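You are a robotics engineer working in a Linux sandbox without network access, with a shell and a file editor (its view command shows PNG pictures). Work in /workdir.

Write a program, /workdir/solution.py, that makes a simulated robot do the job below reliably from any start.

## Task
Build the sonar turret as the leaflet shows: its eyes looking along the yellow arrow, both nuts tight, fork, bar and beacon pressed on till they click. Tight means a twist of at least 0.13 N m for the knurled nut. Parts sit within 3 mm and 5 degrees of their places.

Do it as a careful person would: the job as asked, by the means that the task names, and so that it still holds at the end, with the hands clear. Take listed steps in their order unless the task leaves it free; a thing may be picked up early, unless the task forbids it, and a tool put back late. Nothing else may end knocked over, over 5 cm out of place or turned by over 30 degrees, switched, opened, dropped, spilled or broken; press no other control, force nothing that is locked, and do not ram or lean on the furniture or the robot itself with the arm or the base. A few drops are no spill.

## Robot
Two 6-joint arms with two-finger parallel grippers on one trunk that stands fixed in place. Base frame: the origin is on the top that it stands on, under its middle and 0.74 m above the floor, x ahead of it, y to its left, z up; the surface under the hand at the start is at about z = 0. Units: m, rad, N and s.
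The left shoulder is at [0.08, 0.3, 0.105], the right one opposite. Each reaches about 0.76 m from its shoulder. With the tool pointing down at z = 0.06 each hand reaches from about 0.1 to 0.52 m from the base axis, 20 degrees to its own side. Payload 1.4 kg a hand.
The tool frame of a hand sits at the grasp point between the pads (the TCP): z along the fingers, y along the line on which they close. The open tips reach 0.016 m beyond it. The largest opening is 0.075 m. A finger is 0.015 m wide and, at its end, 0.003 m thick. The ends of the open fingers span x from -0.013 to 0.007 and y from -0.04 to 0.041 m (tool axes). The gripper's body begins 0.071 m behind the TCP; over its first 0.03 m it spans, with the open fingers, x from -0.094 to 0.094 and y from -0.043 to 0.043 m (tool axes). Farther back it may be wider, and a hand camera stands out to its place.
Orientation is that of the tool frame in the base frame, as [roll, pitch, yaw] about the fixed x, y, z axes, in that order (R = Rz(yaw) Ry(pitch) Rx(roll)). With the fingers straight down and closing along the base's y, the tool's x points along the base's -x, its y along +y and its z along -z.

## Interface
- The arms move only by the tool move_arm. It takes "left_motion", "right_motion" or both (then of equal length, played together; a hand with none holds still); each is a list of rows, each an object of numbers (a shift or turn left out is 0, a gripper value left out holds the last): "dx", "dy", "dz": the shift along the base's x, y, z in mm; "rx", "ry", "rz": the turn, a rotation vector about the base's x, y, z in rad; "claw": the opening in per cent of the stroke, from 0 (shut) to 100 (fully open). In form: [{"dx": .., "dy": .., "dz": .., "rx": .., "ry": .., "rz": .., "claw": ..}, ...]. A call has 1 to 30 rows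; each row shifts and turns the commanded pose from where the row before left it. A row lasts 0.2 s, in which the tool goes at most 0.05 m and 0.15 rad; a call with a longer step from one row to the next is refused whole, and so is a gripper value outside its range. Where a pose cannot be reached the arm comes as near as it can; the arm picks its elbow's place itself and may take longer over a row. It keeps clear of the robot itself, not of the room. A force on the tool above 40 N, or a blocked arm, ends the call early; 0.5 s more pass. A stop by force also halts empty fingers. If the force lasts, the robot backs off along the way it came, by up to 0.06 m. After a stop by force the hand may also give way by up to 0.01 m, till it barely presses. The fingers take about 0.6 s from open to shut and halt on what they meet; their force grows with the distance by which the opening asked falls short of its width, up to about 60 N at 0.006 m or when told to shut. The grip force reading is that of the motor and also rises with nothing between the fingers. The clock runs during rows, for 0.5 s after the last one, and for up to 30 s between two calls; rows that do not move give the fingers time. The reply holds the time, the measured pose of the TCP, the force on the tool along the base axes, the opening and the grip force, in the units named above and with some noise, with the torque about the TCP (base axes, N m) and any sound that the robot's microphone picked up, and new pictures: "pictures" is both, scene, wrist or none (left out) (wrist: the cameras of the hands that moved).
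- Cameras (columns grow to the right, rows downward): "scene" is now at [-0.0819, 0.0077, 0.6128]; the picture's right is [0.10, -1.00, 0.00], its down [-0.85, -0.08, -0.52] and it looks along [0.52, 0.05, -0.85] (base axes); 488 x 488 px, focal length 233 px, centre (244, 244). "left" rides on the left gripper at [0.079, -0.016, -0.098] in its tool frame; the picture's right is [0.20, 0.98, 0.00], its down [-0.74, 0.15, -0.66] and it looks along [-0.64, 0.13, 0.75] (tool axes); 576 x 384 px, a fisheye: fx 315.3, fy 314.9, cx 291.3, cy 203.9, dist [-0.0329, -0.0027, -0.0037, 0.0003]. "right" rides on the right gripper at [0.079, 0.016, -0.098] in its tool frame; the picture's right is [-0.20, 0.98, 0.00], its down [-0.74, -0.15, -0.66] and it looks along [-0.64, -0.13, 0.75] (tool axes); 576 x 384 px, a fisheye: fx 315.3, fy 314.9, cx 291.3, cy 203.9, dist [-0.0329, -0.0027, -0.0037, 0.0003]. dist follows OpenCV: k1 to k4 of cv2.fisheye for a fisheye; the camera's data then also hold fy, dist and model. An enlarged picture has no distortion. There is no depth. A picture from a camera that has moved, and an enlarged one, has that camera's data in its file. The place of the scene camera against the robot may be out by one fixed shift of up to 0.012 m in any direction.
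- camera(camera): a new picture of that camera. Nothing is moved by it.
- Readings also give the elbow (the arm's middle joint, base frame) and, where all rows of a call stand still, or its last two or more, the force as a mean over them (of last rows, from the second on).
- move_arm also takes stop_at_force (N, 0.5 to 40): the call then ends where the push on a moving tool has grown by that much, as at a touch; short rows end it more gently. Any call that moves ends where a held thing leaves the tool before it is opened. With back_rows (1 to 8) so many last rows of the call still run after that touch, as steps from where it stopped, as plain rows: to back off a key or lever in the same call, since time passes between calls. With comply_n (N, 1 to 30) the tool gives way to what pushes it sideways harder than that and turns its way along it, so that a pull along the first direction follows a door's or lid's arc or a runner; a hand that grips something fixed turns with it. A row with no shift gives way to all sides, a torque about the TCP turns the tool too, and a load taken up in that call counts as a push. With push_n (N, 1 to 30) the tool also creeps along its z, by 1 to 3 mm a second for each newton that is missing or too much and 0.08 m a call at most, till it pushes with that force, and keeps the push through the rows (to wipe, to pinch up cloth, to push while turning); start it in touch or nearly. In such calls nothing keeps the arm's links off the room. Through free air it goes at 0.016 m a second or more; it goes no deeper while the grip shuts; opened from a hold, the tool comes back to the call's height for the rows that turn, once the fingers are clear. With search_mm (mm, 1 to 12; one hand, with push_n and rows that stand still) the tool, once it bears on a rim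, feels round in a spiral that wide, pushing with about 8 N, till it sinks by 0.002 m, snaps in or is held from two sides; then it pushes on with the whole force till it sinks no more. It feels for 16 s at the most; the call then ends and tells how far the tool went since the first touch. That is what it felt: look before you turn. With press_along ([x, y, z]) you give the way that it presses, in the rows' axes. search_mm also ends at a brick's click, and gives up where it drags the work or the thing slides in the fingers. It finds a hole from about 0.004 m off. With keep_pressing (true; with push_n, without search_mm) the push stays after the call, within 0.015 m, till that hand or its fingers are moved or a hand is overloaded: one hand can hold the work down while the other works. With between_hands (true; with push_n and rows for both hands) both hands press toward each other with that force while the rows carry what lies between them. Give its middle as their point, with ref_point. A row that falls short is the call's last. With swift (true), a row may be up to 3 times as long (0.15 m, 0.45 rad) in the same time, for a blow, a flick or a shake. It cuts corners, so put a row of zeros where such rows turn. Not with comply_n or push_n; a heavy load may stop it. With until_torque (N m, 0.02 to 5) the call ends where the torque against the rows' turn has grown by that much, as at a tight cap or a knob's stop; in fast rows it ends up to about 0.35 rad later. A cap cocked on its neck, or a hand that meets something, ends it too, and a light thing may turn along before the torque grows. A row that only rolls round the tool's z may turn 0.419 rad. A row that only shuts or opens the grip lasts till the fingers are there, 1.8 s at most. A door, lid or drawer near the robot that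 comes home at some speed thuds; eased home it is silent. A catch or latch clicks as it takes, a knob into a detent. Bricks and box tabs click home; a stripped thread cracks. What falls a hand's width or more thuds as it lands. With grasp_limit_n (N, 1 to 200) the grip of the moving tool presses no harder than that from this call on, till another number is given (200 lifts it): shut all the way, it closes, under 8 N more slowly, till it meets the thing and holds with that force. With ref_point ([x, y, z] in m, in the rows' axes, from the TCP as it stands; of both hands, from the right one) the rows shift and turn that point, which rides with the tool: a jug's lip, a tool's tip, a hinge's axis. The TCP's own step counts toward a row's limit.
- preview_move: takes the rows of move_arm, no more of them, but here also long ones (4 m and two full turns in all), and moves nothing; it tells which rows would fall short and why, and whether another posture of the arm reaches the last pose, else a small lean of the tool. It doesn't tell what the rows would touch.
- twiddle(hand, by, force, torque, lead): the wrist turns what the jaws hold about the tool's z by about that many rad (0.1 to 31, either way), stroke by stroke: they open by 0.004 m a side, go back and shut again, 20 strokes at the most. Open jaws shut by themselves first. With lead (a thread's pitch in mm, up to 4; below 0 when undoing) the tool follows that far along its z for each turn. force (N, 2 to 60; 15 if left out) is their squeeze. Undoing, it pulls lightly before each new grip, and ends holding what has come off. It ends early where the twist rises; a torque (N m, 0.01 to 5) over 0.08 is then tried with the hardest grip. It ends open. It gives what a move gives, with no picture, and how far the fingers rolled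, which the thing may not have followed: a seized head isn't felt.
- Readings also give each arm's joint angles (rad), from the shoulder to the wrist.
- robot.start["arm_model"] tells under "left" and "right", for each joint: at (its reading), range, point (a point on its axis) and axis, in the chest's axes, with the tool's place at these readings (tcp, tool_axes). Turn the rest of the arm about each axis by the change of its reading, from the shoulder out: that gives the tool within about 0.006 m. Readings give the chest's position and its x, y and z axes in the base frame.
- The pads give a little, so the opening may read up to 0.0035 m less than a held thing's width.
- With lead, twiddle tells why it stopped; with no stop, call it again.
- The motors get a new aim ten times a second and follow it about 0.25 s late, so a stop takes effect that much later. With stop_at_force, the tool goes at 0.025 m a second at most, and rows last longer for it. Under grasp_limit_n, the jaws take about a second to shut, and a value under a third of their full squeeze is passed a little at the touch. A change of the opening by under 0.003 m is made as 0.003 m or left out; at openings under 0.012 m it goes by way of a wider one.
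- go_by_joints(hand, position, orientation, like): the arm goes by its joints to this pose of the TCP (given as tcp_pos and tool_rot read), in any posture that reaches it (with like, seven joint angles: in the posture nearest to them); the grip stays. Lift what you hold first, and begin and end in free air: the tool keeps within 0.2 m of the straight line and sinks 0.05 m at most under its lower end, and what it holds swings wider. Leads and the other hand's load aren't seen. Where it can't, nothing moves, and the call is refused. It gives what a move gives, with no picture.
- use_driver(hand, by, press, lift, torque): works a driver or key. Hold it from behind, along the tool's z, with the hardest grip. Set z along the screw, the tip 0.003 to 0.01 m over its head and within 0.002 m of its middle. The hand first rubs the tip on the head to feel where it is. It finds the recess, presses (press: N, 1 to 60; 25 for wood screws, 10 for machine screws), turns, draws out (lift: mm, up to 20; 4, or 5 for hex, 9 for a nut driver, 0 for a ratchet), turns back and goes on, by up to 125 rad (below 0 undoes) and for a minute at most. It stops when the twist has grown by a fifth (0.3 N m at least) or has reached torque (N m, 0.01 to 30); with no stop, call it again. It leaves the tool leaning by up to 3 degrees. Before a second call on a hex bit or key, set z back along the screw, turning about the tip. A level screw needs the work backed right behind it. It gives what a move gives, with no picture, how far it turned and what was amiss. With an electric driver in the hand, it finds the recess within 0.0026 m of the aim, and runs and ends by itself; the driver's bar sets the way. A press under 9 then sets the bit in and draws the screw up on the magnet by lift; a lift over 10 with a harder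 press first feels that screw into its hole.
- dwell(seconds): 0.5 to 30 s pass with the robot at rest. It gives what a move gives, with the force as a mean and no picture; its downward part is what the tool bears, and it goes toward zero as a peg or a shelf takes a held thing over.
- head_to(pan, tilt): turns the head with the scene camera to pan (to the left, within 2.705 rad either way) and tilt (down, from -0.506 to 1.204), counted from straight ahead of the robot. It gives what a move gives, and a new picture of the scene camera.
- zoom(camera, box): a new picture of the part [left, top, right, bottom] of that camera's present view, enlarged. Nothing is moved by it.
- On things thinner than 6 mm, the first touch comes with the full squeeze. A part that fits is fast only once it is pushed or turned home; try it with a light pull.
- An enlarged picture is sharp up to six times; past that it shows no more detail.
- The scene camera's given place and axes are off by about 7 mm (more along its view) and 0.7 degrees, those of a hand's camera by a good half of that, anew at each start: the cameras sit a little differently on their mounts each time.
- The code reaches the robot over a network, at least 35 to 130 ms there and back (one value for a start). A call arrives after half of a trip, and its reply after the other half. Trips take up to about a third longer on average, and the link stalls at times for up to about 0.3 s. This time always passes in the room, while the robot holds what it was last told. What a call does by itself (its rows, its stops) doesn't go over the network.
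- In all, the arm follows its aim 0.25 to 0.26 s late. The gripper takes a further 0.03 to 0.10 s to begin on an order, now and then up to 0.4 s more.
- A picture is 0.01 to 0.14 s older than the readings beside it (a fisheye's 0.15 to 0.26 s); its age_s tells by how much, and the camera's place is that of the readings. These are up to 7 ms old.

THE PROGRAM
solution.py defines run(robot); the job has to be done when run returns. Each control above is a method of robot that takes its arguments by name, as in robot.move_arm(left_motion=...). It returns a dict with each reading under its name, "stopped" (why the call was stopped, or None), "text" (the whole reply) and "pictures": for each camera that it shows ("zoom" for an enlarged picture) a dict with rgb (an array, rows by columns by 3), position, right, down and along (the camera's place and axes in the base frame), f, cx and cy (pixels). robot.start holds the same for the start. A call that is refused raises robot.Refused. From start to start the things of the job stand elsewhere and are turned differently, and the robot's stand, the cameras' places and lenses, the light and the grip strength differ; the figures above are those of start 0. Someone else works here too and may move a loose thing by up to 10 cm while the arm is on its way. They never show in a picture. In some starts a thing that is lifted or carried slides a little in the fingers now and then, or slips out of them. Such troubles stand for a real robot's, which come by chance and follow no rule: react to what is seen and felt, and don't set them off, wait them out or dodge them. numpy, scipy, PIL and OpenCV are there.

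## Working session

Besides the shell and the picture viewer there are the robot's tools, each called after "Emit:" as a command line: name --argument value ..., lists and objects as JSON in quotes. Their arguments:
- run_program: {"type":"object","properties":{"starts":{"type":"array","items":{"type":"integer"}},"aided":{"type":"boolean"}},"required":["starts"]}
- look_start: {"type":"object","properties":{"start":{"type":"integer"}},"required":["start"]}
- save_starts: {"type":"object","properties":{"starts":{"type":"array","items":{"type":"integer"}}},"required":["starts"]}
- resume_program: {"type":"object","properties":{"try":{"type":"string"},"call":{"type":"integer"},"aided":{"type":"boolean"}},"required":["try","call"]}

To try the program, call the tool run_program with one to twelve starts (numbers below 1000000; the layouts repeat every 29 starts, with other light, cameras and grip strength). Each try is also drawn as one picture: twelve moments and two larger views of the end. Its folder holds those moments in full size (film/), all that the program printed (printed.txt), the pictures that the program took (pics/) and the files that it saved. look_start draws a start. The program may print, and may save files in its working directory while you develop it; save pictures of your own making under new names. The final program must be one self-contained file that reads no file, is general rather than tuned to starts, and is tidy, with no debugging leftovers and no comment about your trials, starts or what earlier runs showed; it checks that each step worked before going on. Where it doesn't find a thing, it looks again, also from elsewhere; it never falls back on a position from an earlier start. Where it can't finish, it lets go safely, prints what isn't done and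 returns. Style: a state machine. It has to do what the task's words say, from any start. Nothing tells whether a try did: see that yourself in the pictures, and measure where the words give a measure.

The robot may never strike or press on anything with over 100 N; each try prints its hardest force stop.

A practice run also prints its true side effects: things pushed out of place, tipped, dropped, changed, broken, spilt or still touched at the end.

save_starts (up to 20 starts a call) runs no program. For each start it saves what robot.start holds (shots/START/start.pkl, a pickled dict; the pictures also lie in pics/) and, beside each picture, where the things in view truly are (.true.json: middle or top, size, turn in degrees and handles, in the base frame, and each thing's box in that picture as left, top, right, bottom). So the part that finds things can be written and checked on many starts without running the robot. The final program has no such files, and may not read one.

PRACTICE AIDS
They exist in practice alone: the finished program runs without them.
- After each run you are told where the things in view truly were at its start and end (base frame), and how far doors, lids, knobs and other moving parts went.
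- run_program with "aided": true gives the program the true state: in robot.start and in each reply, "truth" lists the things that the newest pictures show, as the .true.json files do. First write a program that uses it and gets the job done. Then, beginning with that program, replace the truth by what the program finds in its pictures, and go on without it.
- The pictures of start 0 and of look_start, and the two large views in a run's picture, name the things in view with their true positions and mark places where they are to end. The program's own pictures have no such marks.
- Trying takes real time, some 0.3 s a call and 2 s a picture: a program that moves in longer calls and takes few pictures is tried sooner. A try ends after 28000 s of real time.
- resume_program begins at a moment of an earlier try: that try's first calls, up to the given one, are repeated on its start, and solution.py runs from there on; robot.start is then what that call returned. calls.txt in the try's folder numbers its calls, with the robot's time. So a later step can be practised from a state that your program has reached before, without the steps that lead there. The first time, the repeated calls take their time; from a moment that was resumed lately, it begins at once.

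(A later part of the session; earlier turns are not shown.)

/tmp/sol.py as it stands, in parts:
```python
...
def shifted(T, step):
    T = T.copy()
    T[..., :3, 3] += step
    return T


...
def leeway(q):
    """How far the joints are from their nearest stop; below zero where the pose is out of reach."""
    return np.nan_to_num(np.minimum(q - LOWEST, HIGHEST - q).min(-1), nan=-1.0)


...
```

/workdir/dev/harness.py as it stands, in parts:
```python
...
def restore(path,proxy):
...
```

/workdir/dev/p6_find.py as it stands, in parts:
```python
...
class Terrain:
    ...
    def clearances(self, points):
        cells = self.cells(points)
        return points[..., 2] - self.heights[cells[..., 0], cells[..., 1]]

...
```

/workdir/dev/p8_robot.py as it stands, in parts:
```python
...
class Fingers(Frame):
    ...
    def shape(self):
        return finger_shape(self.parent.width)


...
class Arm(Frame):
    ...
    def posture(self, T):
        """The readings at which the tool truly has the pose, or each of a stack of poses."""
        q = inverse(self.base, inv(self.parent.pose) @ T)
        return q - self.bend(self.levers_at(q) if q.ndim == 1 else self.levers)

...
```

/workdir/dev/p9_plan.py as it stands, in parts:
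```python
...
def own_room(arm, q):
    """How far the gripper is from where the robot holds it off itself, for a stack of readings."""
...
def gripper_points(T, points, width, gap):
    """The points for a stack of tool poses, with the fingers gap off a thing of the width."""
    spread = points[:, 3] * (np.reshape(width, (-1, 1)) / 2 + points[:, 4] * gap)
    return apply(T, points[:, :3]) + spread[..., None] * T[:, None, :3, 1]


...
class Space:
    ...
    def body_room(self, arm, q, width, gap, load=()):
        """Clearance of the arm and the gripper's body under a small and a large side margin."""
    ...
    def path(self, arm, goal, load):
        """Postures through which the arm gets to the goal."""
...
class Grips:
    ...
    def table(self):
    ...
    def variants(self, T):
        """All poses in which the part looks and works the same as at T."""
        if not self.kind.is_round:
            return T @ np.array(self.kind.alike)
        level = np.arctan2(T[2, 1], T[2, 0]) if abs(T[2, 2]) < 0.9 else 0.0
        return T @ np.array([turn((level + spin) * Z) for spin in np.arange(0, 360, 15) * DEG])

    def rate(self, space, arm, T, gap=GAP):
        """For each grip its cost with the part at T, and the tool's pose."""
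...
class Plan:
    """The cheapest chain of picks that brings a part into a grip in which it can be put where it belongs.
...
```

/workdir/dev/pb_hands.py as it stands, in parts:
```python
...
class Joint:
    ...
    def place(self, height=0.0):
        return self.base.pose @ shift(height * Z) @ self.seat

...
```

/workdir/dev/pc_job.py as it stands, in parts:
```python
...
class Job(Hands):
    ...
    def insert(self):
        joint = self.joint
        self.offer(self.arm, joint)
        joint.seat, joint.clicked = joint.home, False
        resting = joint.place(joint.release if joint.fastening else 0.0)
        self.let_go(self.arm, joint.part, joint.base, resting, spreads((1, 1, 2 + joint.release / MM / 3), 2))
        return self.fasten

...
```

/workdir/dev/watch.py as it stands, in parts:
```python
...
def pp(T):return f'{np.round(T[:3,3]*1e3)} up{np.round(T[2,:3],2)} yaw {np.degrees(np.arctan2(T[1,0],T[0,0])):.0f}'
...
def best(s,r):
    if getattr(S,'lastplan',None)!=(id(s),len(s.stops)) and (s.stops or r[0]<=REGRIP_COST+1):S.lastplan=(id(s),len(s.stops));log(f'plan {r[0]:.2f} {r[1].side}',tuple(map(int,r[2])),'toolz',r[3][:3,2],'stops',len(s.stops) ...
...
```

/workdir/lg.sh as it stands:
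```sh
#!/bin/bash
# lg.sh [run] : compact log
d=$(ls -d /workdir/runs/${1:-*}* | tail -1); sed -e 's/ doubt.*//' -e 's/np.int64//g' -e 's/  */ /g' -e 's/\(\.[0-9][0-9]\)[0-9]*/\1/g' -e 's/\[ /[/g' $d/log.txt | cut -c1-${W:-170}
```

```bash
cd /workdir; W=170 ./lg.sh 052_start12 | grep -v 'see ' | awk '/fetch the sensor/{f=1} f' | head -70; sed -n 1,400p dev/p9_plan.py
```

```text
[414] == fetch the sensor t=720 cpu=37
[414] plan inf left (0, 0) toolz [-1. 0.03 0.01] stops 72
[414] == dislodge the sensor t=720 cpu=39
[416] identify sensor True [65. 140. 5.] up[0.01 -1. -0.03] yaw -92
[419] identify sensor True [65. 140. 6.] up[0.01 -1. -0.02] yaw -92
[419] shove sensor [-14.55 14.46 0. 0. 0. -3.42] toolz [0. 0. -1.]
[426] identify sensor True [56. 147. 6.] up[0.01 -1. -0.03] yaw -88
[426] == fetch the sensor t=743 cpu=45
[426] plan inf left (0, 0) toolz [-1. -0.03 0.03] stops 72
[426] == dislodge the sensor t=743 cpu=47
[429] identify sensor True [56. 147. 6.] up[0.01 -1. -0.03] yaw -88
[431] identify sensor True [56. 147. 6.] up[0.01 -1. -0.03] yaw -88
[431] shove sensor [-19.02 -7.96 0. 0. 0. -7.3 ] toolz [0. 0. -1.]
[439] find sensor [44. 137. 4.] up[0.01 -1. -0.02] yaw -72
[440] identify sensor True [43. 138. 6.] up[0.01 -1. -0.03] yaw -72
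[440] == fetch the sensor t=762 cpu=53
[440] plan inf left (0, 0) toolz [-0.95 -0.31 0.03] stops 72
[440] == dislodge the sensor t=762 cpu=55
[443] identify sensor True [43. 138. 6.] up[0. -1. -0.03] yaw -72
[445] identify sensor True [43. 138. 6.] up[0.01 -1. -0.03] yaw -72
[445] shove sensor [-14.56 14.46 0. 0. 0. -4.08] toolz [0. 0. -1.]
[453] find sensor [31. 148. 4.] up[0. -1. -0.02] yaw -61
[454] identify sensor True [31. 149. 6.] up[0. -1. -0.02] yaw -61
[454] == fetch the sensor t=781 cpu=61
[454] plan inf left (0, 0) toolz [-0.88 -0.48 0.02] stops 72
[454] == dislodge the sensor t=781 cpu=62
[457] identify sensor True [30. 149. 6.] up[0. -1. -0.03] yaw -61
[459] identify sensor True [31. 149. 6.] up[-0. -1. -0.03] yaw -61
[459] shove sensor [-19.01 7.74 0. 0. 0. -6.5 ] toolz [0. 0. -1.]
[466] identify sensor True [15. 158. 6.] up[-0. -1. -0.03] yaw -55
[466] == fetch the sensor t=799 cpu=67
[466] plan inf left (0, 0) toolz [-0.82 -0.58 0.03] stops 72
[466] == dislodge the sensor t=799 cpu=68
[469] identify sensor True [14. 158. 7.] up[-0.01 -1. -0.03] yaw -55
[471] identify sensor True [14. 158. 7.] up[-0.01 -1. -0.02] yaw -55
[471] shove sensor [14.51 -14.65 0. 0. 0. 8.1 ] toolz [0. 0. -1.]
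[479] identify sensor True [48. 159. 7.] up[0. -1. -0.] yaw 117
[479] == fetch the sensor t=822 cpu=73
[479] plan inf left (0, 0) toolz [0.89 0.46 0. ] stops 72
[479] == dislodge the sensor t=822 cpu=74
[483] identify sensor True [24. 148. 6.] up[-0. -1. -0.03] yaw -63
[483] == fetch the sensor t=833 cpu=74
[483] plan inf left (0, 0) toolz [-0.89 -0.45 0.03] stops 72
[483] == dislodge the sensor t=833 cpu=76
[485] identify sensor True [24. 148. 6.] up[-0. -1. -0.03] yaw -63
[487] identify sensor True [25. 147. 6.] up[-0. -1. -0.03] yaw -63
[487] shove sensor [-19.01 7.74 0. 0. 0. -6.58] toolz [0. 0. -1.]
[493] identify sensor True [17. 151. 7.] up[-0. -1. -0.03] yaw -64
[493] == fetch the sensor t=847 cpu=80
[493] plan inf left (0, 0) toolz [-0.9 -0.44 0.03] stops 72
[493] == dislodge the sensor t=847 cpu=81
[496] identify sensor True [17. 151. 7.] up[-0. -1. -0.03] yaw -64
[497] move_arm {} None ["left hand out of reach, approached as far as the arm can: row 7 (row 7: the arm can't take that pose from this posture; short by 0.00 m and 0.03 
[497] PRINT dislodge: the left arm fell short
[497] == recover the sensor t=857 cpu=85
[498] == fetch the sensor t=858 cpu=85
[498] plan inf left (0, 0) toolz [-0.9 -0.44 0.03] stops 72
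[498] == dislodge the sensor t=858 cpu=87
[500] identify sensor True [20. 149. 6.] up[-0. -1. -0.04] yaw -62
[502] identify sensor True [18. 150. 6.] up[0.01 -1. -0.03] yaw -64
[502] shove sensor [19.33 -8.43 0. 0. -0. 7.76] toolz [0.22 0.13 -0.97]
[510] find sensor [29. 149. 4.] up[-0. -1. -0.02] yaw -81
[511] identify sensor True [29. 149. 5.] up[0.01 -1. -0.03] yaw -81
[511] == fetch the sensor t=879 cpu=91
[511] plan inf left (0, 0) toolz [-0.99 -0.16 0.03] stops 72
[511] == dislodge the sensor t=879 cpu=93
[514] identify sensor True [29. 150. 6.] up[0.01 -1. -0.03] yaw -81
[516] identify sensor True [30. 150. 6.] up[0.01 -1. -0.03] yaw -81
[516] shove sensor [-20.58 -0.12 0. 0. 0. -7.53] toolz [0. 0. -1.]
[522] identify sensor True [13. 150. 6.] up[0.01 -1. -0.03] yaw -72
from p8_robot import *


# ---------------------------------------------------------------- free room for an arm

GAP = 6 * MM
HOVER = 35 * MM


def finger_points(zs, spacing):
    """Points of both fingers: x, y from the pad's face, z, the side, and 1 where the finger stands open."""
    points = []
    for z in zs:
        front, back, inner, outer = (np.interp(-z, -FINGER[:, 0], column) for column in FINGER.T[1:])
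        for x, s in itertools.product(np.linspace(back, front, int((front - back) / spacing) + 2), SIDES):
            points += [(x, s * y, z, s, opened) for y, opened in ((inner + 1, 0), (inner, 1), (outer, 1))]
    return np.array(points) * (MM, MM, MM, 1, 1)


def housing_points():
    rack = box((-97, 10), (-45, 45), (-100, -52), 'black')
    motor = lathe(at(-44), [(34, -200), (34, -100)], 'black', sides=10)
    camera = box((72, 101), (-32, 32), (-125, -96), 'black')
    stick = box((10, 72), (-18, 18), (-125, -95), 'black')
    return np.pad(np.vstack([skin(solid, 16 * MM) for solid in (rack, motor, camera, stick)]), ((0, 0), (0, 2)))


TIPS = finger_points(np.arange(16, -15, -3), 5)
BODY = np.vstack([finger_points((-22, -31, -40, -49), 12), housing_points()])
WRIST = np.vstack([skin(lathe(at(74), [(31, 30), (31, 86)], 'black', sides=8), 22 * MM),
                   grid((30, 50), (-22, 22), (40, 86)) * MM])
GIRTH = 0.04 * np.vstack([circle(Z, 8), 0.7 * (circle(Z, 8) - Z), -Z])

# The robot keeps these balls of the gripper (middle, radius) off its upper arm and off these rods (ends, radius).
BALLS = np.array([(-9, 0, -6, 15), (-34, 0, -72, 52), (-60, 0, -128, 44), (77, 0, -113, 16)]) * MM
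RODS = [(at(0, 0, 0), at(0, 0, 0.6), 0.035)]
RODS += [rod for x, y, _ in BASES.values() for rod in (
    (at(x, y, 0), at(x, y, 0.08), 0.056), (at(x + 0.009, y - 0.093, 0.038), at(x + 0.009, y + 0.093, 0.038), 0.033))]


def from_rod(points, a, b):
    along = np.clip(((points - a) * (b - a)).sum(-1) / ((b - a) ** 2).sum(-1), 0, 1)
    return norm(points - a - along[..., None] * (b - a))


def own_room(arm, q):
    """How far the gripper is from where the robot holds it off itself, for a stack of readings."""
    frames = joint_frames(arm.base, q)
    balls = BALLS[:, :3].copy()
    balls[-1, 1] = arm.camera.local[1, 3]
    balls = apply(frames[-1], balls)
    rods = RODS + [(*frames[1:3, :, None, :3, 3], 0.048)]
    return np.min([from_rod(balls, a, b) - radius - BALLS[:, 3] for a, b, radius in rods], (0, 2))


def gripper_points(T, points, width, gap):
    """The points for a stack of tool poses, with the fingers gap off a thing of the width."""
    spread = points[:, 3] * (np.reshape(width, (-1, 1)) / 2 + points[:, 4] * gap)
    return apply(T, points[:, :3]) + spread[..., None] * T[:, None, :3, 1]


def way_up(T):
    """The direction nearest to upward in which open fingers slip off a thing."""
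    return unit(Z - T[..., :3, 1] * T[..., 2:3, 1])


def shortfall(value, wanted):
    return np.clip(1 - value / wanted, 0, None)


class Space:
    """Judges tool poses and paths by the room that they leave. Costs are infinite where there is none."""

    def __init__(self, terrain):
        self.terrain = terrain
        self.tight = terrain.widened(1)
        self.close = self.tight.widened(3)
        self.near = self.close.widened(4)
        self.wide = self.near.widened(6).widened(6)

    def body_room(self, arm, q, width, gap, load=()):
        """Clearance of the arm and the gripper's body under a small and a large side margin."""
        frames = arm.skeleton(q)
        elbow, wrist, neck = frames[2:5, :, None, :3, 3]
        spine = np.concatenate([elbow + (wrist - elbow) * np.linspace(0.3, 1, 7)[:, None],
                                (wrist + neck) / 2, neck], 1)
        points = [gripper_points(frames[-1], BODY, width, gap), apply(frames[3], WRIST),
                  (spine[:, :, None] + GIRTH).reshape(len(q), -1, 3)]
        points = np.concatenate(points + ([apply(frames[-1], load)] if len(load) else []), 1)
        from_other_arm = norm((points - apply(arm.parent.pose, arm.base * (1, -1, 1)))[..., :2]).min(1) - 0.06
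        from_robot = np.minimum(own_room(arm, q), from_other_arm)
        return [np.minimum(side.clearances(points).min(1), from_robot) for side in (self.near, self.wide)]

    def costs(self, arm, T, width, gap=GAP, headroom=HOVER):
        """Of a stack of poses at which the fingers take or leave a thing."""
        width, costs = np.broadcast_to(width, len(T)), np.full(len(T), np.inf)
        i = np.flatnonzero((T[:, 2, 2] < -0.2) & (np.abs(T[:, 2, 1]) < 0.7))
        q = arm.posture(T[i])
        reach = np.minimum(leeway(q), leeway(arm.posture(shifted(T[i], headroom * Z))))
        for refused in arm.refused:
            reach[np.abs(q - refused).max(1) < 0.12] = 0
        i, q, reach = (a[reach > 0.04] for a in (i, q, reach))
        tips = gripper_points(T[i], TIPS, width[i], gap)
        touch = np.minimum(self.tight.clearances(tips), self.tight.clearances(
            tips + 12 * MM * way_up(T[i])[:, None])).min(1)
        i, q, reach, tips, touch = (a[touch > 0.3 * MM] for a in (i, q, reach, tips, touch))
        if len(i):
            near, wide = self.body_room(arm, q, width[i], gap)
            costs[i] = (np.where(near > 2 * MM, 0, np.inf) + 2 * shortfall(reach, 0.3) ** 2
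                        + shortfall(touch, 2.5 * MM) + 1.5 * (self.close.clearances(tips).min(1) < 0)
                        + shortfall(near, 10 * MM) + 0.7 * (wide < 0)
                        + 0.4 * q[:, 4] ** 2 + 0.05 * q[:, 5] ** 2 + 0.7 * (1 + T[i, 2, 2]) + 4 * T[i, 2, 1] ** 2)
        return costs

    def hover(self, arm, T, load, least=0.0):
        """The nearest pose over T from which the hand may swing away. load is points in the tool's frame."""
        rises = np.arange(least, 0.09, 5 * MM)
        tools = shifted(np.array([T] * len(rises)), rises[:, None] * way_up(T))
        q = arm.posture(tools)
        reached = np.logical_and.accumulate(leeway(q) > 0.02)
        if not reached.any():
            return T
        room = self.body_room(arm, q[reached], arm.width, 0, load)[0]
        return tools[np.minimum(room, 10 * MM).argmax()]

    def path(self, arm, goal, load):
        """Postures through which the arm gets to the goal."""
        def lifts(q):
            T = forward(arm.base, q)
            raised = [inverse(arm.base, shifted(T, h * Z)) for h in (0.03, 0.06, 0.1, 0.16)]
            raised += [q - a * np.eye(6)[1] for a in (0.2, 0.45, 0.8)] + [(q + PARKED) / 2]
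            return [[]] + [[p] for p in raised if leeway(p) > 0.02]

        def cost(route):
            q = np.vstack([np.linspace(a, b, int(np.abs(b - a).max() / 0.05) + 2)
                           for a, b in zip([arm.q] + route, route)])
            near, wide = self.body_room(arm, q, arm.width, 0, load)
            tips = arm.skeleton(q)[-1, :, :3, 3]
            from_ends = np.minimum(norm(tips - tips[0]), norm(tips - tips[-1]))
            danger = (shortfall(near, np.minimum(0.02, min(near[0], near[-1]) / 2 + from_ends / 4).clip(MM)) * 10
                      + shortfall(wide, 0.03).clip(0, 2) * np.minimum(from_ends / 0.05, 1))
            return 2 * danger.max() + norm(np.diff(tips, axis=0)).sum() + 0.03 * len(route), near.min(), near[[0, -1]]

        routes = [a + b + [goal] for a in lifts(arm.q) for b in lifts(goal)]
        (_, least, ends), route = min(((cost(route), route) for route in routes), key=lambda pair: pair[0][0])
        if least < min(0, *ends) - 2 * MM:
            raise Trouble(f'no free way for the {arm.side} arm')
        return route


# ---------------------------------------------------------------- ways to hold the parts

PITCH_STEP = 7.5 * DEG
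LEANS = np.arange(-2, 3)
LEAN_COSTS = 0.35 * LEANS ** 2
REGRIP_COST, HELPER_COST = 4.0, 3.0
DOWN = np.diag([-1.0, 1, -1])
SHUT, SHOVE_GAP = 2 * MM, 11 * MM


class Grips:
    """A table of tool poses in a part's frame, with a column for each pitch about the closing line.
    Holds are (closing line, point between the pads, width, how far the tips may pass that point, cost).
    Stands are the ways up on which the part may be set down."""

    def __init__(self, name, holds, stands, force):
        self.kind, self.holds, self.stands, self.force = KINDS[name], holds, unit(stands), force

    def table(self):
        poses, widths, costs = [], [], []
        for axis, point, width, depths, cost in self.holds:
            for depth, y in itertools.product(depths, (axis, -axis)):
                z = Y if axis is Z else -Z
                start = pose(np.array([np.cross(y, z), y, z]).T, point * MM)
                poses.append([start @ turn(k * PITCH_STEP * Y) @ shift(at(-1.1, 0, depth - 16) * MM)
                              for k in range(48)])
                widths.append([width * MM] * 48)
                costs.append([cost + 0.15 * (depths[0] - depth)] * 48)
        poses, widths, costs = np.array(poses), np.array(widths), np.array(costs)
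        for row in range(len(poses)):
            bite = self.bite(poses[row], widths[row, 0])
            costs[row] += np.where(bite > 1.8 * MM, 3 * shortfall(bite, 4.5 * MM), np.inf)
        points = gripper_points(poses.reshape(-1, 4, 4), BODY, widths, GAP)
        for solid in self.kind.shape.solids:
            near = np.argwhere(norm(points - solid.centre) < solid.radius)
            inside = (points[tuple(near.T)] @ solid.planes[:, :3].T + solid.planes[:, 3]).max(1) < 0
            costs.flat[near[inside, 0]] = np.inf
        return poses, widths, costs

    def bite(self, tools, width):
        """How far the part's faces reach in between the pads; nothing where a wider piece is in the way."""
        x, y, z = np.moveaxis((self.kind.shape.skin - tools[:, None, :3, 3]) @ tools[:, :3, :3] / MM, -1, 0)
        inside = np.min([FINGER[0, 0] - z, FINGER[0, 1] - x, x - np.interp(-z, -FINGER[:, 0], FINGER[:, 2])], 0)
        free = np.where(np.abs(y) > width / MM / 2 + 0.8, inside, -9).max(1) < -1.5
        return MM * free * np.min([np.where(s * y > width / MM / 2 - 0.7, inside, -1).max(1) for s in SIDES], 0)

    def variants(self, T):
        """All poses in which the part looks and works the same as at T."""
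        if not self.kind.is_round:
            return T @ np.array(self.kind.alike)
        level = np.arctan2(T[2, 1], T[2, 0]) if abs(T[2, 2]) < 0.9 else 0.0
        return T @ np.array([turn((level + spin) * Z) for spin in np.arange(0, 360, 15) * DEG])

    def rate(self, space, arm, T, gap=GAP):
        """For each grip its cost with the part at T, and the tool's pose."""
        poses, widths, costs = self.table
        tools = self.variants(T)[:, None, None] @ poses
        usable = np.broadcast_to(np.isfinite(costs), tools.shape[:3])
        rated = np.full(usable.shape, np.inf)
        rated[usable] = space.costs(arm, tools[usable], np.broadcast_to(widths, usable.shape)[usable], gap)
        return rated.min(0), np.take_along_axis(tools, rated.argmin(0)[None, ..., None, None], 0)[0]

    def placings(self, terrain, spots):
        """Poses in which the part may be set down at the spots."""
        shape, found = self.kind.shape, []
        for up, spot in itertools.product(self.stands, spots):
            yaws = 1 if self.kind.is_round and abs(up[2]) > 0.9 else 12
            for yaw in np.arange(yaws) * 30 * DEG:
                R = rot(yaw * Z) @ rot(swing(up, Z))
                found.append(terrain.rest(shape, pose(R, spot - R @ shape.centre)))
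        return found


GRIPS = {grips.kind.name: grips for grips in (
    Grips('foot', [(Y, at(0, 0, 25), 27.2, (11, 8), 0)], [Z], 45),
    Grips('servo', [(Y, at(0, 0, 29), 20, (7, 5), 0), (Y, at(0, 0, 17), 20, (7, 4), 0),
                    (X, at(0, 0, 27.5), 54, (6, 4, 2), 0.3), (X, at(0, 0, 14), 40, (6, 3), 0.3),
                    (Z, at(-8, 0, 18.3), 36.6, (6, 3), 0.5)], [Z, Y, -Y], 35),
    Grips('plate', [(Y, at(0, 0, 2), 35.6, (5, 3, 1), 0)], [Z], 35),
    Grips('nut', [(Y, at(0, 0, 8), 19.5, (6, 4, 2, 0, -2), 0)], [Z, Y], 30),
    Grips('fork', [(X, at(0, 0, 24), 57.8, (6, 4, 2, 0), 0), (Y, at(0, 0, 11.8), 15.8, (4, 2), 0.5),
                   (Z, at(0, 0, 6.9), 13.8, (4, 2), 1)], [(0, 1, -0.07)], 35),
    Grips('sensor', [(X, at(0, 0, 21), 46, (4, 2, 0, -1), 0), (X, at(0, -7.5, 13), 38.9, (3, 1), 0),
                     (Z, at(0, 0, 13.5), 27, (4, 2), 0)], [Y, -Y, (0, 0.39, 0.92)], 40),
    Grips('bar', [(Y, at(0, 0, 6), 16, (4, 2), 0), (X, at(0, 0, 4), 62, (2, 0), 0.5),
                  (Z, at(0, 0, 8), 16, (5, 2), 0.5)], [Z, Y], 35),
    Grips('beacon', [(Y, at(0, 0, 16), 17.5, (6, 4, 2), 0)], [(0, 1, -0.05)], 35))}


def free_spots(terrain, radius, arms, count):
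    """Level places with room for a thing of the radius, handy for the arms and some way apart."""
    coarse = terrain.widened(2).heights[::4, ::4]
    rough = cv2.morphologyEx(coarse, cv2.MORPH_GRADIENT, np.ones((3, 3))) > MM
    level = ~rough & (coarse < BOARD_TOP + MM) & terrain.usable[::4, ::4]
    room = 4 * MM * cv2.distanceTransform(level.astype(np.uint8), cv2.DIST_L2, 5)
    cells = np.argwhere(room > radius)
    points = np.c_[cells * 4 * MM + terrain.CORNER, coarse[tuple(cells.T)]]
    merits = np.minimum(room[tuple(cells.T)] - radius, 0.05)
    for arm in arms:
        merits -= 8 * (norm(points[:, :2] - apply(arm.parent.pose, arm.base)[:2]) - 0.28) ** 2
    spots = []
    while len(spots) < count and np.isfinite(merits).any():
        spots.append(points[merits.argmax()])
        merits[norm(points - spots[-1]) < 0.07] = -np.inf
    return spots


class Plan:
    """The cheapest chain of picks that brings a part into a grip in which it can be put where it belongs.
    finish holds, for each arm, the cost of ending in each grip."""

    def __init__(self, grips, space, finish, T, shunned=()):
        self.grips, self.space, self.finish, self.onward, self.stops = grips, space, finish, dict(finish), []
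        self.first = {arm: grips.rate(space, arm, T) for arm in finish}
        for arm, failed in shunned:
            costs, tools = self.first[arm]
            costs += 3 * ((tools[..., :3, :3] * failed[:3, :3]).sum((-1, -2)) > 1 + 2 * np.cos(20 * DEG))
        for arm in finish:
            self.first[arm][0][:] += 0 if np.isfinite(finish[arm]).any() else HELPER_COST
        if self.best()[0] > REGRIP_COST + 1:
            self.add_stops()

    def best(self):
        """The cost of the whole chain, and the arm, grip and tool pose of its first pick."""
        options = []
        for arm, (costs, tools) in self.first.items():
            total = costs + self.grips.table[2] + self.onward[arm]
            grip = np.unravel_index(total.argmin(), total.shape)
            options.append((total[grip], arm, grip, tools[grip]))
        return min(options, key=lambda option: option[0])

    def shove(self, crowded, T):
        """For a part at T that cannot be taken: the cost of going on by shoving it, the arm, and the tool's poses
        behind it before and after. crowded is the space with the part in it. Where no shove makes the part free
        to take, one that gets it away from the arms' bases is best."""
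        grips, space, shape = self.grips, self.space, self.grips.kind.shape
        points, middle = apply(T, shape.skin), apply(T, shape.centre)
        leans = np.vstack([ORIGIN] + [angle * DEG * circle(Z, 12) for angle in (15, 30, 42)])
        tools = np.array([pose(rot(lean) @ rot(yaw * DEG * Z) @ DOWN) @ shift(-at(1.1, 0, 16) * MM)
                          for lean in leans for yaw in range(0, 360, 30)])
        tools[:, 2, 3] += 2.5 * MM - gripper_points(tools, TIPS, SHUT, 0)[..., 2].min(1)
        sunk = min(space.terrain.clearances(points).min(), 0) - 2 * MM
        bases = {arm: apply(arm.parent.pose, arm.base) * (1, 1, 0) for arm in self.first}
        options = [(np.inf, None, None, None)]
        for heading, arm in itertools.product(circle(Z, 16), self.first):
            in_line = np.abs((points - middle) @ np.cross(Z, heading)) < 8 * MM
            tip = middle * (1, 1, 0) - heading * (((middle - points[in_line]) @ heading).max() + SHOVE_GAP)
            floor = -space.close.clearances(tip) * Z
            starts = shifted(tools, tip + floor)
            costs = crowded.costs(arm, starts, SHUT, 0, 0.02)
            costs += np.inf if floor[2] + 6 * MM > points[in_line, 2].max() else 0
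            for way in np.arange(0.015, 0.1, 0.015)[:, None] * heading:
                starts, costs = starts[np.isfinite(costs)], costs[np.isfinite(costs)]
                if not len(costs) or space.terrain.clearances(points + way).min() < sunk:
                    break
                reach = tip + way + heading * SHOVE_GAP / 2
                ends = shifted(turn(swing(tip - bases[arm], reach - bases[arm]), tip) @ starts, reach - tip)
                costs = np.maximum(costs, space.costs(arm, ends, SHUT, 0, 0.02))
                there = space.terrain.rest(shape, shifted(T, way))
                rest = min(30 + 30 * shortfall(min(norm((middle + way - b)[:2]) for b in bases.values()), 0.15),
                           *((grips.rate(space, taker, there)[0] + grips.table[2] + self.onward[taker]).min()
                             for taker in self.first))
                options.append((costs.min() + rest + 5 * norm(way), arm, starts[costs.argmin()], ends[costs.argmin()]))
        return min(options, key=lambda option: option[0])

    def add_stops(self):
        """Allows for setting the part down and taking it anew, up to three times."""
        finish = self.finish
        takers = [arm for arm in finish if np.isfinite(finish[arm]).any()]
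        nearest = min(finish, key=lambda arm: self.first[arm][0].min())
        arms = [arm for arm in finish if arm in takers or arm is nearest]
        spots = free_spots(self.space.terrain, self.grips.kind.shape.radius + 0.012, arms, 3)
        poses = self.grips.placings(self.space.terrain, spots)
        if not poses:
            return
        rated = {arm: np.array([self.grips.rate(self.space, arm, T)[0] for T in poses]) for arm in arms}
        for _ in range(3):
            rest = REGRIP_COST + np.min([(rated[arm] + self.grips.table[2] + self.onward[arm]).min((1, 2))
                                         for arm in arms], 0)
            for arm in arms:
                setting = (rated[arm] + rest[:, None, None]).min(0)
                self.onward[arm] = np.min([finish[arm]] + [np.roll(setting, lean, 1) + cost
                                                           for lean, cost in zip(LEANS, LEAN_COSTS)], 0)
        self.stops = [(cost, T) for cost, T in zip(rest, poses) if np.isfinite(cost)]

    def set_down(self, arm, held, width):
        """For a part whose pose in the tool's frame is held: the cost of going on by way of a stop,
        the tool's pose there, and the pose in which the part will come to rest."""
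        options = [(np.inf, None, None)]
        shape = self.grips.kind.shape
        for rest, T in self.stops:
            tools = self.grips.variants(T) @ inv(held)
            tools = tools[np.abs(tools[:, 2, 1]) < 0.2]
            middle, ground = apply(T, shape.centre), apply(T, shape.vertices)[:, 2].min()
            for lean, cost in zip(LEANS, LEAN_COSTS) if len(tools) else ():
                leaning = np.array([turn(lean * PITCH_STEP * tool[:3, 1], middle) @ tool for tool in tools])
                leaning[:, 2, 3] += ground - apply(leaning @ held, shape.vertices)[..., 2].min(1)
                costs = self.space.costs(arm, leaning, width, GAP / 2)
                options.append((rest + cost + costs.min(), leaning[costs.argmin()], tools[costs.argmin()] @ held))
        return min(options, key=lambda option: option[0])
```

```bash
cd /workdir; cat dev/t1.py; cat dev/p5_kin.py; ls runs/052_start12/*.pkl; cat dev/p3_parts.py | sed -n 1,92p | grep -n -i -A8 'sensor'
```

```text
import sys,os;sys.path.insert(0,'/workdir/dev');os.chdir('/tmp')
from watch import *
def test(job,ks):
  for k in ks:
    jt=job.joints[k]
    space=job.space([jt.part]);t=time.time()
    placing = jt.grips.rate(space, job.left, jt.place(jt.release), GAP / 2)[0]
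    plan=Plan(jt.grips, space, {job.left: placing, job.right: placing + np.inf},jt.part.pose)
    b=plan.best();print(jt.title,pp(jt.part.pose),b[0],b[1].side,time.time()-t)
    c,a,tool,end=plan.shove(job.space(),jt.part.pose)
    print('  shove',c,a and (a.side,tool[:3,2],difference(end,tool)*U,a.posture(tool)),time.time()-t)
    jt.part.put(jt.base,jt.place(),spreads(1,1))
test(restore('/workdir/runs/049_start7/ck_*fork*',None),[4,5])
job=restore('/workdir/runs/049_start3/ck_*sensor*',None)
s=job.joints[5].part
R=rot(-22*DEG*Z)@rot(swing(unit([.46,.88,.11]),Z));s.put(job.room,pose(R,(.164,.319,.019)),spreads(1,1))
test(job,[5])
from p1_geom import *


# ---------------------------------------------------------------- the arms' linkage
# Joints: swivel, shoulder, elbow, wrist pitch, wrist yaw, roll; at zero the upper arm
# stands upright and the rest points ahead. Postures and poses may come in stacks.

LINKS = np.array([(0, 0, 0), (0.02, 0, 0), (0, 0, 0.264), (0.245, 0, 0.06), (0.074, 0, 0), (0, 0, 0)])
AXES = np.array([Z, Y, Y, Y, Z, X])
TOOL = pose(np.array([Z, Y, -X]), (0.1664, 0, -0.044))
LOWEST = np.array([-2.58, -1.536, -1.536, -1.536, -1.536, -2.059])
HIGHEST = np.array([2.58, 2.059, 1.483, 1.536, 1.536, 2.059])
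BASES = {'left': np.array([0.06, 0.3, 0.105]), 'right': np.array([0.06, -0.3, 0.105])}


def joint_frames(base, q):
    """The frame after each joint, and last the tool's."""
    frames = [shift(base)]
    for link, axis, angle in zip(LINKS, AXES, np.moveaxis(q, -1, 0)[..., None, None]):
        spin = np.pad(np.cross(np.eye(3), axis), (0, 1))
        frames.append(frames[-1] @ (shift(link) + np.sin(angle) * spin + (1 - np.cos(angle)) * spin @ spin))
    return np.array(frames[1:] + [frames[-1] @ TOOL])


def forward(base, q):
    return joint_frames(base, q)[-1]


def inverse(base, T):
    """Joint angles for a tool pose; not-a-number where it is too far."""
    R = T[..., :3, :3]
    x, y, z = np.moveaxis(T[..., :3, 3] - base - R @ (TOOL[:3, 3] @ TOOL[:3, :3]), -1, 0)
    swivel = np.arctan2(y, x)
    cos, sin = np.cos(swivel)[..., None], np.sin(swivel)[..., None]
    ahead, aside = cos * R[..., 0, :] + sin * R[..., 1, :], cos * R[..., 1, :] - sin * R[..., 0, :]
    pitch, yaw = np.arctan2(-R[..., 2, 2], ahead[..., 2]), np.arcsin(np.clip(aside[..., 2], -1, 1))
    upper, fore, crook = LINKS[2, 2], norm(LINKS[3]), np.arctan2(LINKS[3, 2], LINKS[3, 0])
    out, up = np.hypot(x, y) - LINKS[1, 0] - LINKS[4, 0] * np.cos(pitch), z + LINKS[4, 0] * np.sin(pitch)
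    cosine = (out ** 2 + up ** 2 - upper ** 2 - fore ** 2) / (2 * upper * fore)
    bend = np.arccos(np.where(np.abs(cosine) < 1, cosine, np.nan))
    shoulder = np.arctan2(out, up) - np.arctan2(fore * np.sin(bend), upper + fore * cosine)
    elbow = bend + crook - np.pi / 2
    wrist = (pitch - shoulder - elbow + np.pi) % (2 * np.pi) - np.pi
    return np.stack([swivel, shoulder, elbow, wrist, yaw, np.arctan2(aside[..., 0], aside[..., 1])], -1)


def leeway(q):
    """How far the joints are from their nearest stop; below zero where the pose is out of reach."""
    return np.nan_to_num(np.minimum(q - LOWEST, HIGHEST - q).min(-1), nan=-1.0)


def jacobian(frames, point):
    """Shift of a point of the tool, and its turn, for each joint."""
    axes = np.einsum('nij,nj->ni', frames[:6, :3, :3], AXES)
    return np.c_[np.cross(axes, point - frames[:6, :3, 3]), axes].T
runs/052_start12/ck_032_servo.pkl
runs/052_start12/ck_057_plate.pkl
runs/052_start12/ck_084_nut.pkl
runs/052_start12/ck_220_nut.pkl
runs/052_start12/ck_358_fork.pkl
runs/052_start12/ck_414_sensor.pkl
61:def make_sensor():
62-    eyes = [lathe(at(s * 11.45, 0, 13), [(8, 0.8), (8, 12.7)], 'steel', -Y,
63-                  marks=round_mark(at(s * 11.45, -12.7, 13), 6.6, -Y)) for s in SIDES]
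64-    return Shape([box((-23, 23), (-0.8, 0.8), (0, 27), 'blue'),
65-                  box((-11, 11), (0.8, 3.3), (8.4, 17.2), 'black'),
66-                  box((-5, 5), (-3.5, -0.8), (21.3, 24.3), 'steel', 1.0)] + eyes)
67-
68-
69-def make_bar():
--
84:          'fork': make_fork(), 'sensor': make_sensor(), 'bar': make_bar(), 'beacon': make_beacon()}
85-
86-
87-# The parts board, with the leaflet toward its +y, and what is fixed on it.
88-BOARD_TOP = 11 * MM
89-BOARD = Shape([box((-250, 250), (-135, 135), (10, 11), 'green'), box((-250, 250), (-135, 135), (0, 10), 'wood')])
90-HOLDERS = Shape([box((107, 163), (-24, 4), (11, 21), 'black'), box((198, 222), (-22, 2), (11, 21), 'black'),
91-                 lathe(at(135, -80), [(14, 11), (14, 17)], 'wood'), lathe(at(135, -80), [(3, 17), (3, 25)], 'steel')])
92-RISERS = Shape([box((x - 5, x + 5), (-10, 20), (11, 23), 'wood') for x in (-188, -132)])
```

View /workdir/runs/052_start12/film/00_0s.png

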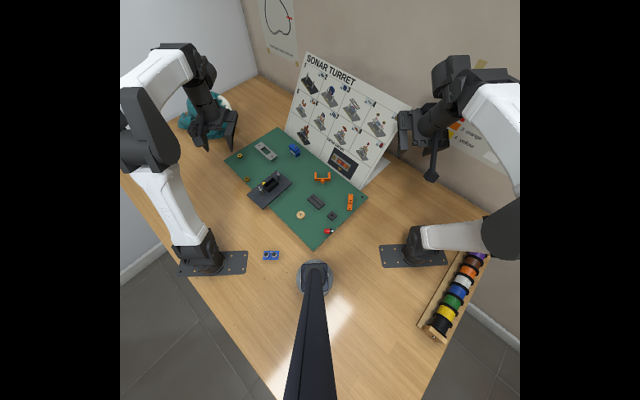

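```bash
cd /workdir; cat > dev/t2.py <<'E'
import sys,os;sys.path.insert(0,'/workdir/dev');os.chdir('/tmp')
from watch import *
job=restore(sys.argv[1],None)
jt=job.joint;part=jt.part
print(pp(part.pose),'stand',pp(job.stand.pose))
space=job.space([part])
placing = jt.grips.rate(space, job.left, jt.place(jt.release), GAP / 2)[0]
print('placing',[(r,np.flatnonzero(np.isfinite(placing[r]+jt.grips.table[2][r])).tolist()) for r in range(len(placing)) if np.isfinite(placing[r]+jt.grips.table[2][r]).any()])
for arm in job.arms:
    poses,widths,c0=jt.grips.table
    T=(jt.grips.variants(part.pose)[:,None,None]@poses)
    ok=np.broadcast_to(np.isfinite(c0),T.shape[:3]);W=np.broadcast_to(widths,T.shape[:3])[ok];idx=np.argwhere(ok);T=T[ok]
    m=(T[:,2,2]<-0.2)&(np.abs(T[:,2,1])<0.7);T,W,idx=T[m],W[m],idx[m]
    q=arm.posture(T);reach=np.minimum(leeway(q),leeway(arm.posture(shifted(T,HOVER*Z))))
    tips=gripper_points(T,TIPS,W,GAP);touch=space.tight.clearances(tips).min(1)
    print(arm.side,len(T),'reach',(reach>0.04).sum(),'touch',((reach>0.04)&(touch>3e-4)).sum())
    for k in np.flatnonzero((leeway(q)>-0.1)&(touch>3e-4))[:400:6]:
        near=space.body_room(arm,q[k:k+1],W[k:k+1],GAP)[0][0]
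        print('  ',idx[k],'z',T[k,:3,2],'q',q[k],f'lee {leeway(q[k]):.2f} reach {reach[k]:.2f} near {near*1e3:.0f} own {own_room(arm,q[k:k+1])[0]*1e3:.0f}')
E
OMP_NUM_THREADS=1 python dev/t2.py '/workdir/runs/052_start12/ck_414*' | cut -c1-170
```

```text
[ 67. 141.   3.] up[-0.   -1.   -0.01] yaw -92 stand [-1.  7.  0.] up[0. 0. 1.] yaw 0
placing [(0, [0]), (1, [0]), (2, [0, 42, 43, 44, 45, 46, 47]), (3, [0, 1, 2, 3, 4, 5]), (4, [0, 41, 42, 43, 44, 45, 46, 47]), (5, [0, 1, 2, 3, 4, 5, 6, 7, 8]), (6, [0, 41
left 275 reach 151 touch 58
   [ 0  2 11] z [-0.14  0.01 -0.99] q [-1.52 -0.35  0.97  0.98 -0.16  1.62] lee 0.44 reach 0.39 near 1 own 1
   [ 0  4 15] z [ 0.38 -0.01 -0.93] q [-2.03 -0.14  0.97  0.93  0.33  1.07] lee 0.51 reach 0.43 near 1 own 1
   [ 0  5 40] z [-0.5   0.02 -0.86] q [-0.82  0.17  0.76  1.05 -0.39 -0.75] lee 0.48 reach 0.33 near -1 own 34
   [ 0  7 41] z [-0.61  0.02 -0.79] q [-0.77  0.3   0.7   1.11 -0.45 -0.66] lee 0.43 reach 0.28 near -16 own 38
   [ 0  8 14] z [ 0.25 -0.01 -0.97] q [-1.96 -0.24  0.96  0.96  0.22  1.16] lee 0.52 reach 0.41 near 5 own 5
   [ 0  9 37] z [-0.14  0.01 -0.99] q [-1.08 -0.2   0.89  0.97 -0.14 -1.08] lee 0.57 reach 0.41 near 18 own 18
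   [ 0 10 11] z [-0.14  0.01 -0.99] q [-1.56 -0.36  0.94  1.02 -0.16  1.57] lee 0.49 reach 0.36 near 7 own 7
   [ 0 10 17] z [ 0.6  -0.02 -0.8 ] q [-2.23  0.1   0.89  1.01  0.49  0.8 ] lee 0.35 reach 0.35 near 3 own 10
   [ 0 11 34] z [ 0.25 -0.01 -0.97] q [-1.46 -0.37  0.94  0.98  0.23 -1.46] lee 0.54 reach 0.40 near 11 own 11
   [ 0 11 40] z [-0.5   0.02 -0.86] q [-0.85  0.13  0.77  1.07 -0.4  -0.78] lee 0.47 reach 0.31 near 5 own 29
right 275 reach 136 touch 61
   [ 0  2 11] z [-0.14  0.01 -0.99] q [ 1.55  0.68 -0.25  1.13  0.14 -1.56] lee 0.41 reach 0.28 near -738 own 6
   [ 0  4 15] z [ 0.38 -0.01 -0.93] q [ 1.76  0.78 -0.3   1.16 -0.38 -1.34] lee 0.38 reach 0.26 near -782 own 6
   [ 0  5 40] z [-0.5   0.02 -0.86] q [ 1.21  0.89 -0.42  1.27  0.5   1.2 ] lee 0.27 reach 0.15 near -1 own 36
   [ 0  7 40] z [-0.5   0.02 -0.86] q [ 1.21  0.89 -0.42  1.27  0.5   1.2 ] lee 0.26 reach 0.15 near -0 own 36
   [ 0  8 10] z [-0.26  0.01 -0.96] q [ 1.51  0.67 -0.28  1.16  0.27 -1.6 ] lee 0.37 reach 0.24 near -706 own 12
   [ 0  9 33] z [ 0.38 -0.01 -0.93] q [ 1.58  0.68 -0.28  1.17 -0.38  1.62] lee 0.36 reach 0.23 near -740 own 14
   [ 0  9 39] z [-0.39  0.01 -0.92] q [ 1.27  0.81 -0.36  1.21  0.39  1.28] lee 0.32 reach 0.20 near 19 own 29
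   [ 0 10 10] z [-0.26  0.01 -0.96] q [ 1.51  0.67 -0.28  1.17  0.27 -1.6 ] lee 0.36 reach 0.23 near -705 own 14
   [ 0 10 16] z [ 0.49 -0.02 -0.87] q [ 1.81  0.84 -0.36  1.23 -0.49 -1.26] lee 0.31 reach 0.19 near -785 own 14
   [ 0 11 32] z [ 0.49 -0.02 -0.87] q [ 1.64  0.7  -0.31  1.21 -0.51  1.69] lee 0.32 reach 0.19 near -749 own 13
   [ 0 11 38] z [-0.26  0.01 -0.96] q [ 1.32  0.76 -0.33  1.19  0.26  1.34] lee 0.35 reach 0.22 near 27 own 27
   [ 0 15  1] z [-0.01 -0.13 -0.99] q [ 1.52  1.16 -1.09  1.61  0.01 -0.02] lee -0.08 reach -1.00 near -99 own -28
```

```bash
cd /workdir; cat > dev/t3.py <<'E'
import sys,os;sys.path.insert(0,'/workdir/dev');os.chdir('/tmp')
from watch import *
job=restore(sys.argv[1],None)
jt=job.joint;part=jt.part
space=job.space([part])
placing = jt.grips.rate(space, job.left, jt.place(jt.release), GAP / 2)[0]
plan=Plan(jt.grips, space, {job.left: placing, job.right: placing + np.inf},jt.part.pose)
def show(c):return {r:np.flatnonzero(np.isfinite(c[r])).tolist() for r in range(len(c)) if np.isfinite(c[r]).any()}
def rng(d):return {r:(v[0],v[-1],len(v)) for r,v in d.items()}
t=jt.grips.table[2]
print('placing',rng(show(placing+t)))
for a in job.arms:
    print(a.side,'first',rng(show(plan.first[a][0]+t)));print('   onward',rng(show(plan.onward[a]+t)))
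print(plan.best()[0])
print({(tuple(np.round(T[:2,3],2).tolist()),tuple(np.round(T[2,:3],1).tolist())) for c,T in plan.stops})
E
OMP_NUM_THREADS=1 python dev/t3.py '/workdir/runs/052_start12/ck_414*' | cut -c1-700
```

```text
placing {0: (0, 0, 1), 1: (0, 0, 1), 2: (0, 47, 7), 3: (0, 5, 6), 4: (0, 47, 8), 5: (0, 8, 9), 6: (0, 47, 8), 7: (0, 7, 8)}
left first {3: (35, 37, 3), 4: (16, 16, 1), 5: (32, 39, 4), 6: (16, 16, 1), 7: (31, 39, 2), 8: (9, 15, 7), 9: (33, 39, 7), 10: (9, 17, 9), 11: (32, 40, 9), 14: (0, 1, 2)}
   onward {0: (0, 47, 26), 1: (0, 47, 25), 2: (0, 47, 26), 3: (0, 47, 26), 4: (0, 47, 22), 5: (0, 47, 20), 6: (0, 47, 19), 7: (0, 47, 18), 12: (15, 30, 16), 13: (15, 30, 16), 14: (15, 31, 17), 15: (15, 31, 17)}
right first {3: (35, 37, 3), 5: (38, 39, 2), 6: (7, 7, 1), 7: (39, 39, 1), 8: (7, 9, 2), 9: (35, 39, 5), 10: (7, 9, 3), 11: (35, 40, 6)}
   onward {}
inf
{((0.38, 0.38), (0.0, 1.0, 0.0)), ((0.37, 0.39), (0.0, 1.0, 0.0)), ((0.25, 0.09), (0.0, 1.0, 0.0)), ((0.38, 0.4), (0.0, 1.0, 0.0)), ((0.23, 0.1), (0.0, 0.4, 0.9)), ((0.34, 0.35), (0.0, 0.4, 0.9)), ((0.26, 0.1), (0.0, 1.0, 0.0)), ((0.34, 0.34), (0.0, 0.4, 0.9)), ((0.33, 0.33), (0.0, 1.0, 0.0)), ((0.33, 0.35), (0.0, 1.0, 0.0)), ((0.35, 0.34), (0.0, 0.4, 0.9)), ((0.34, 0.36), (0.0, 1.0, 0.0)), ((0.34, 0.33), (0.0, 1.0, 0.0)), ((0.24, 0.11), (0.0, 0.4, 0.9)), ((0.39, 0.38), (0.0, 0.4, 0.9)), ((0.4, 0.39), (0.0, 0.4, 0.9)), ((0.26, 0.09), (0.0, 1.0, 0.0)), ((0.25, 0.11), (0.0, 0.4, 0.9)), ((0.4, 0.4), (0.0, 1.0, 0.0)), ((0.24, 0.08), (0.0, 1.0, 0.0)), ((0.35, 0.35), (0.0, 1.0, 0.0)), ((0.23, 0.1)
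```

```bash
cd /workdir; sed -n 1,110p dev/p6_find.py
```

```text
from p3_parts import *
from p4_vision import *


# ---------------------------------------------------------------- the room as a map of heights

class Terrain:
    """The height of whatever stands on each millimetre of the desk, and where things may be set down."""

    CORNER, CELLS = np.array([-0.4, -0.75]), np.array([1400, 1650])

    def __init__(self, heights=None, usable=None):
        self.heights, self.usable = np.zeros(self.CELLS, np.float32) if heights is None else heights, usable

    def cells(self, points):
        return np.clip((points[..., :2] - self.CORNER) / MM, 0, self.CELLS - 1).astype(int)

    def clearances(self, points):
        cells = self.cells(points)
        return points[..., 2] - self.heights[cells[..., 0], cells[..., 1]]

    def stamp(self, shape, T):
        """Adds a shape, as seen from far above."""
        corners = self.cells(apply(T, shape.vertices))
        (x0, y0), (x1, y1) = corners.min(0), corners.max(0) + 1
        eye = np.array([*T[:2, 3], 100.0])
        rays = unit(np.pad(np.mgrid[x0:x1, y0:y1].reshape(2, -1).T * MM + MM / 2 + self.CORNER,
                           ((0, 0), (0, 1))) - eye)
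        tops = eye[2] + rays[:, 2] * cast([(shape, shift(-eye) @ T)], rays)[0]
        np.maximum(self.heights[x0:x1, y0:y1], tops.reshape(x1 - x0, y1 - y0), self.heights[x0:x1, y0:y1],
                   casting='unsafe')

    def block(self, outline, height):
        """Adds an upright prism."""
        cells = self.cells(outline)
        low, high = cells.min(0), cells.max(0) + 1
        prism = cv2.fillConvexPoly(np.zeros(high - low, np.float32),
                                   cv2.convexHull((cells - low)[:, ::-1].astype(np.int32)), float(height))
        patch = self.heights[low[0]:high[0], low[1]:high[1]]
        np.maximum(patch, prism, patch)

    def copy(self):
        return Terrain(self.heights.copy(), self.usable)

    def widened(self, millimetres):
        disc = cv2.getStructuringElement(cv2.MORPH_ELLIPSE, (2 * millimetres + 1,) * 2)
        return Terrain(cv2.dilate(self.heights, disc), self.usable)

    def rest(self, shape, T, along=Z):
        """The pose, shifted along an upward direction till the shape just touches."""
        for _ in range(1 if along is Z else 3):
            T = shift(-along / along[2] * self.clearances(apply(T, shape.skin)).min()) @ T
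        return T


# ---------------------------------------------------------------- finding the board and the parts

def stitch(tiles):
    """One picture from enlarged pictures of the same camera."""
    centres = np.array([(tile['cx'], tile['cy']) for tile in tiles])
    centre = centres.max(0)
    width, height = (centre - centres.min(0) + len(tiles[0]['rgb'])).astype(int)
    rgb = np.full((height, width, 3), 128, np.uint8)
    for tile, own in zip(tiles, centres):
        scale = tiles[0]['f'] / tile['f']
        warp = np.c_[scale * np.eye(2), centre - scale * own + (scale - 1) / 2]
        cv2.warpAffine(tile['rgb'], warp, (width, height), rgb, cv2.INTER_LINEAR, cv2.BORDER_TRANSPARENT)
    return dict(tiles[0], rgb=rgb, cx=centre[0], cy=centre[1])


def blobs(mask, opening=3):
    """The pixels of each connected patch, largest first."""
    mask = cv2.morphologyEx(mask.astype(np.uint8), cv2.MORPH_OPEN, np.ones((opening, opening)))
    count, labels, stats, _ = cv2.connectedComponentsWithStats(mask)
    patches = [np.argwhere(labels[y:y + h, x:x + w] == k)[:, ::-1] + (x, y)
               for k, (x, y, w, h, area) in enumerate(stats) if k and area > 20]
    return sorted(patches, key=len, reverse=True)


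def outline_board(view):
    """The board's rough pose from its green, and how large it appears against its true size."""
    patches = blobs(view.mask('green'), 1 + 2 * int(view.f / 300 + 0.5))
    if not patches:
        return None, 0.0
    pixels = np.vstack([patch for patch in patches if len(patch) > len(patches[0]) / 10])
    middle, sides, degrees = cv2.minAreaRect(view.on_level(pixels, BOARD_TOP)[:, :2].astype(np.float32))
    yaw = degrees * DEG + (np.pi / 2 if sides[0] < sides[1] else 0)
    yaw += np.pi * (rot(yaw * Z)[:2, 1] @ middle < 0)
    return pose(rot(yaw * Z), (*middle, 0)), sum(sides) / (BOARD.high - BOARD.low)[:2].sum()


def level_on_board(view):
    """Corrects the view's camera pose so that the board lies level on the desk. Gives the
    board's pose and the share of its edges that were found."""
    T, scale = outline_board(view)
    eye = view.T[:3, 3]
    T = shift((T[:3, 3] - eye) * (1 / scale - 1)) @ T
    T, share, *_ = fit(BOARD, T, view, (), (14, 10, 6, 3, 2, 2), spreads(20, 1.2))
    level = pose(rot(swing(T[:3, 2], Z)) @ T[:3, :3], T[:3, 3] * (1, 1, 0))
    view.T = level @ inv(T) @ view.T
    return level, share


SURE, PLAUSIBLE = 0.72, 0.5


class Kind:
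    """What a part looks like: its telling colour and how much of it shows (mm²), the ways up on
    which it rests, and the half turns that leave it the same (alike) or nearly so (twins)."""
```

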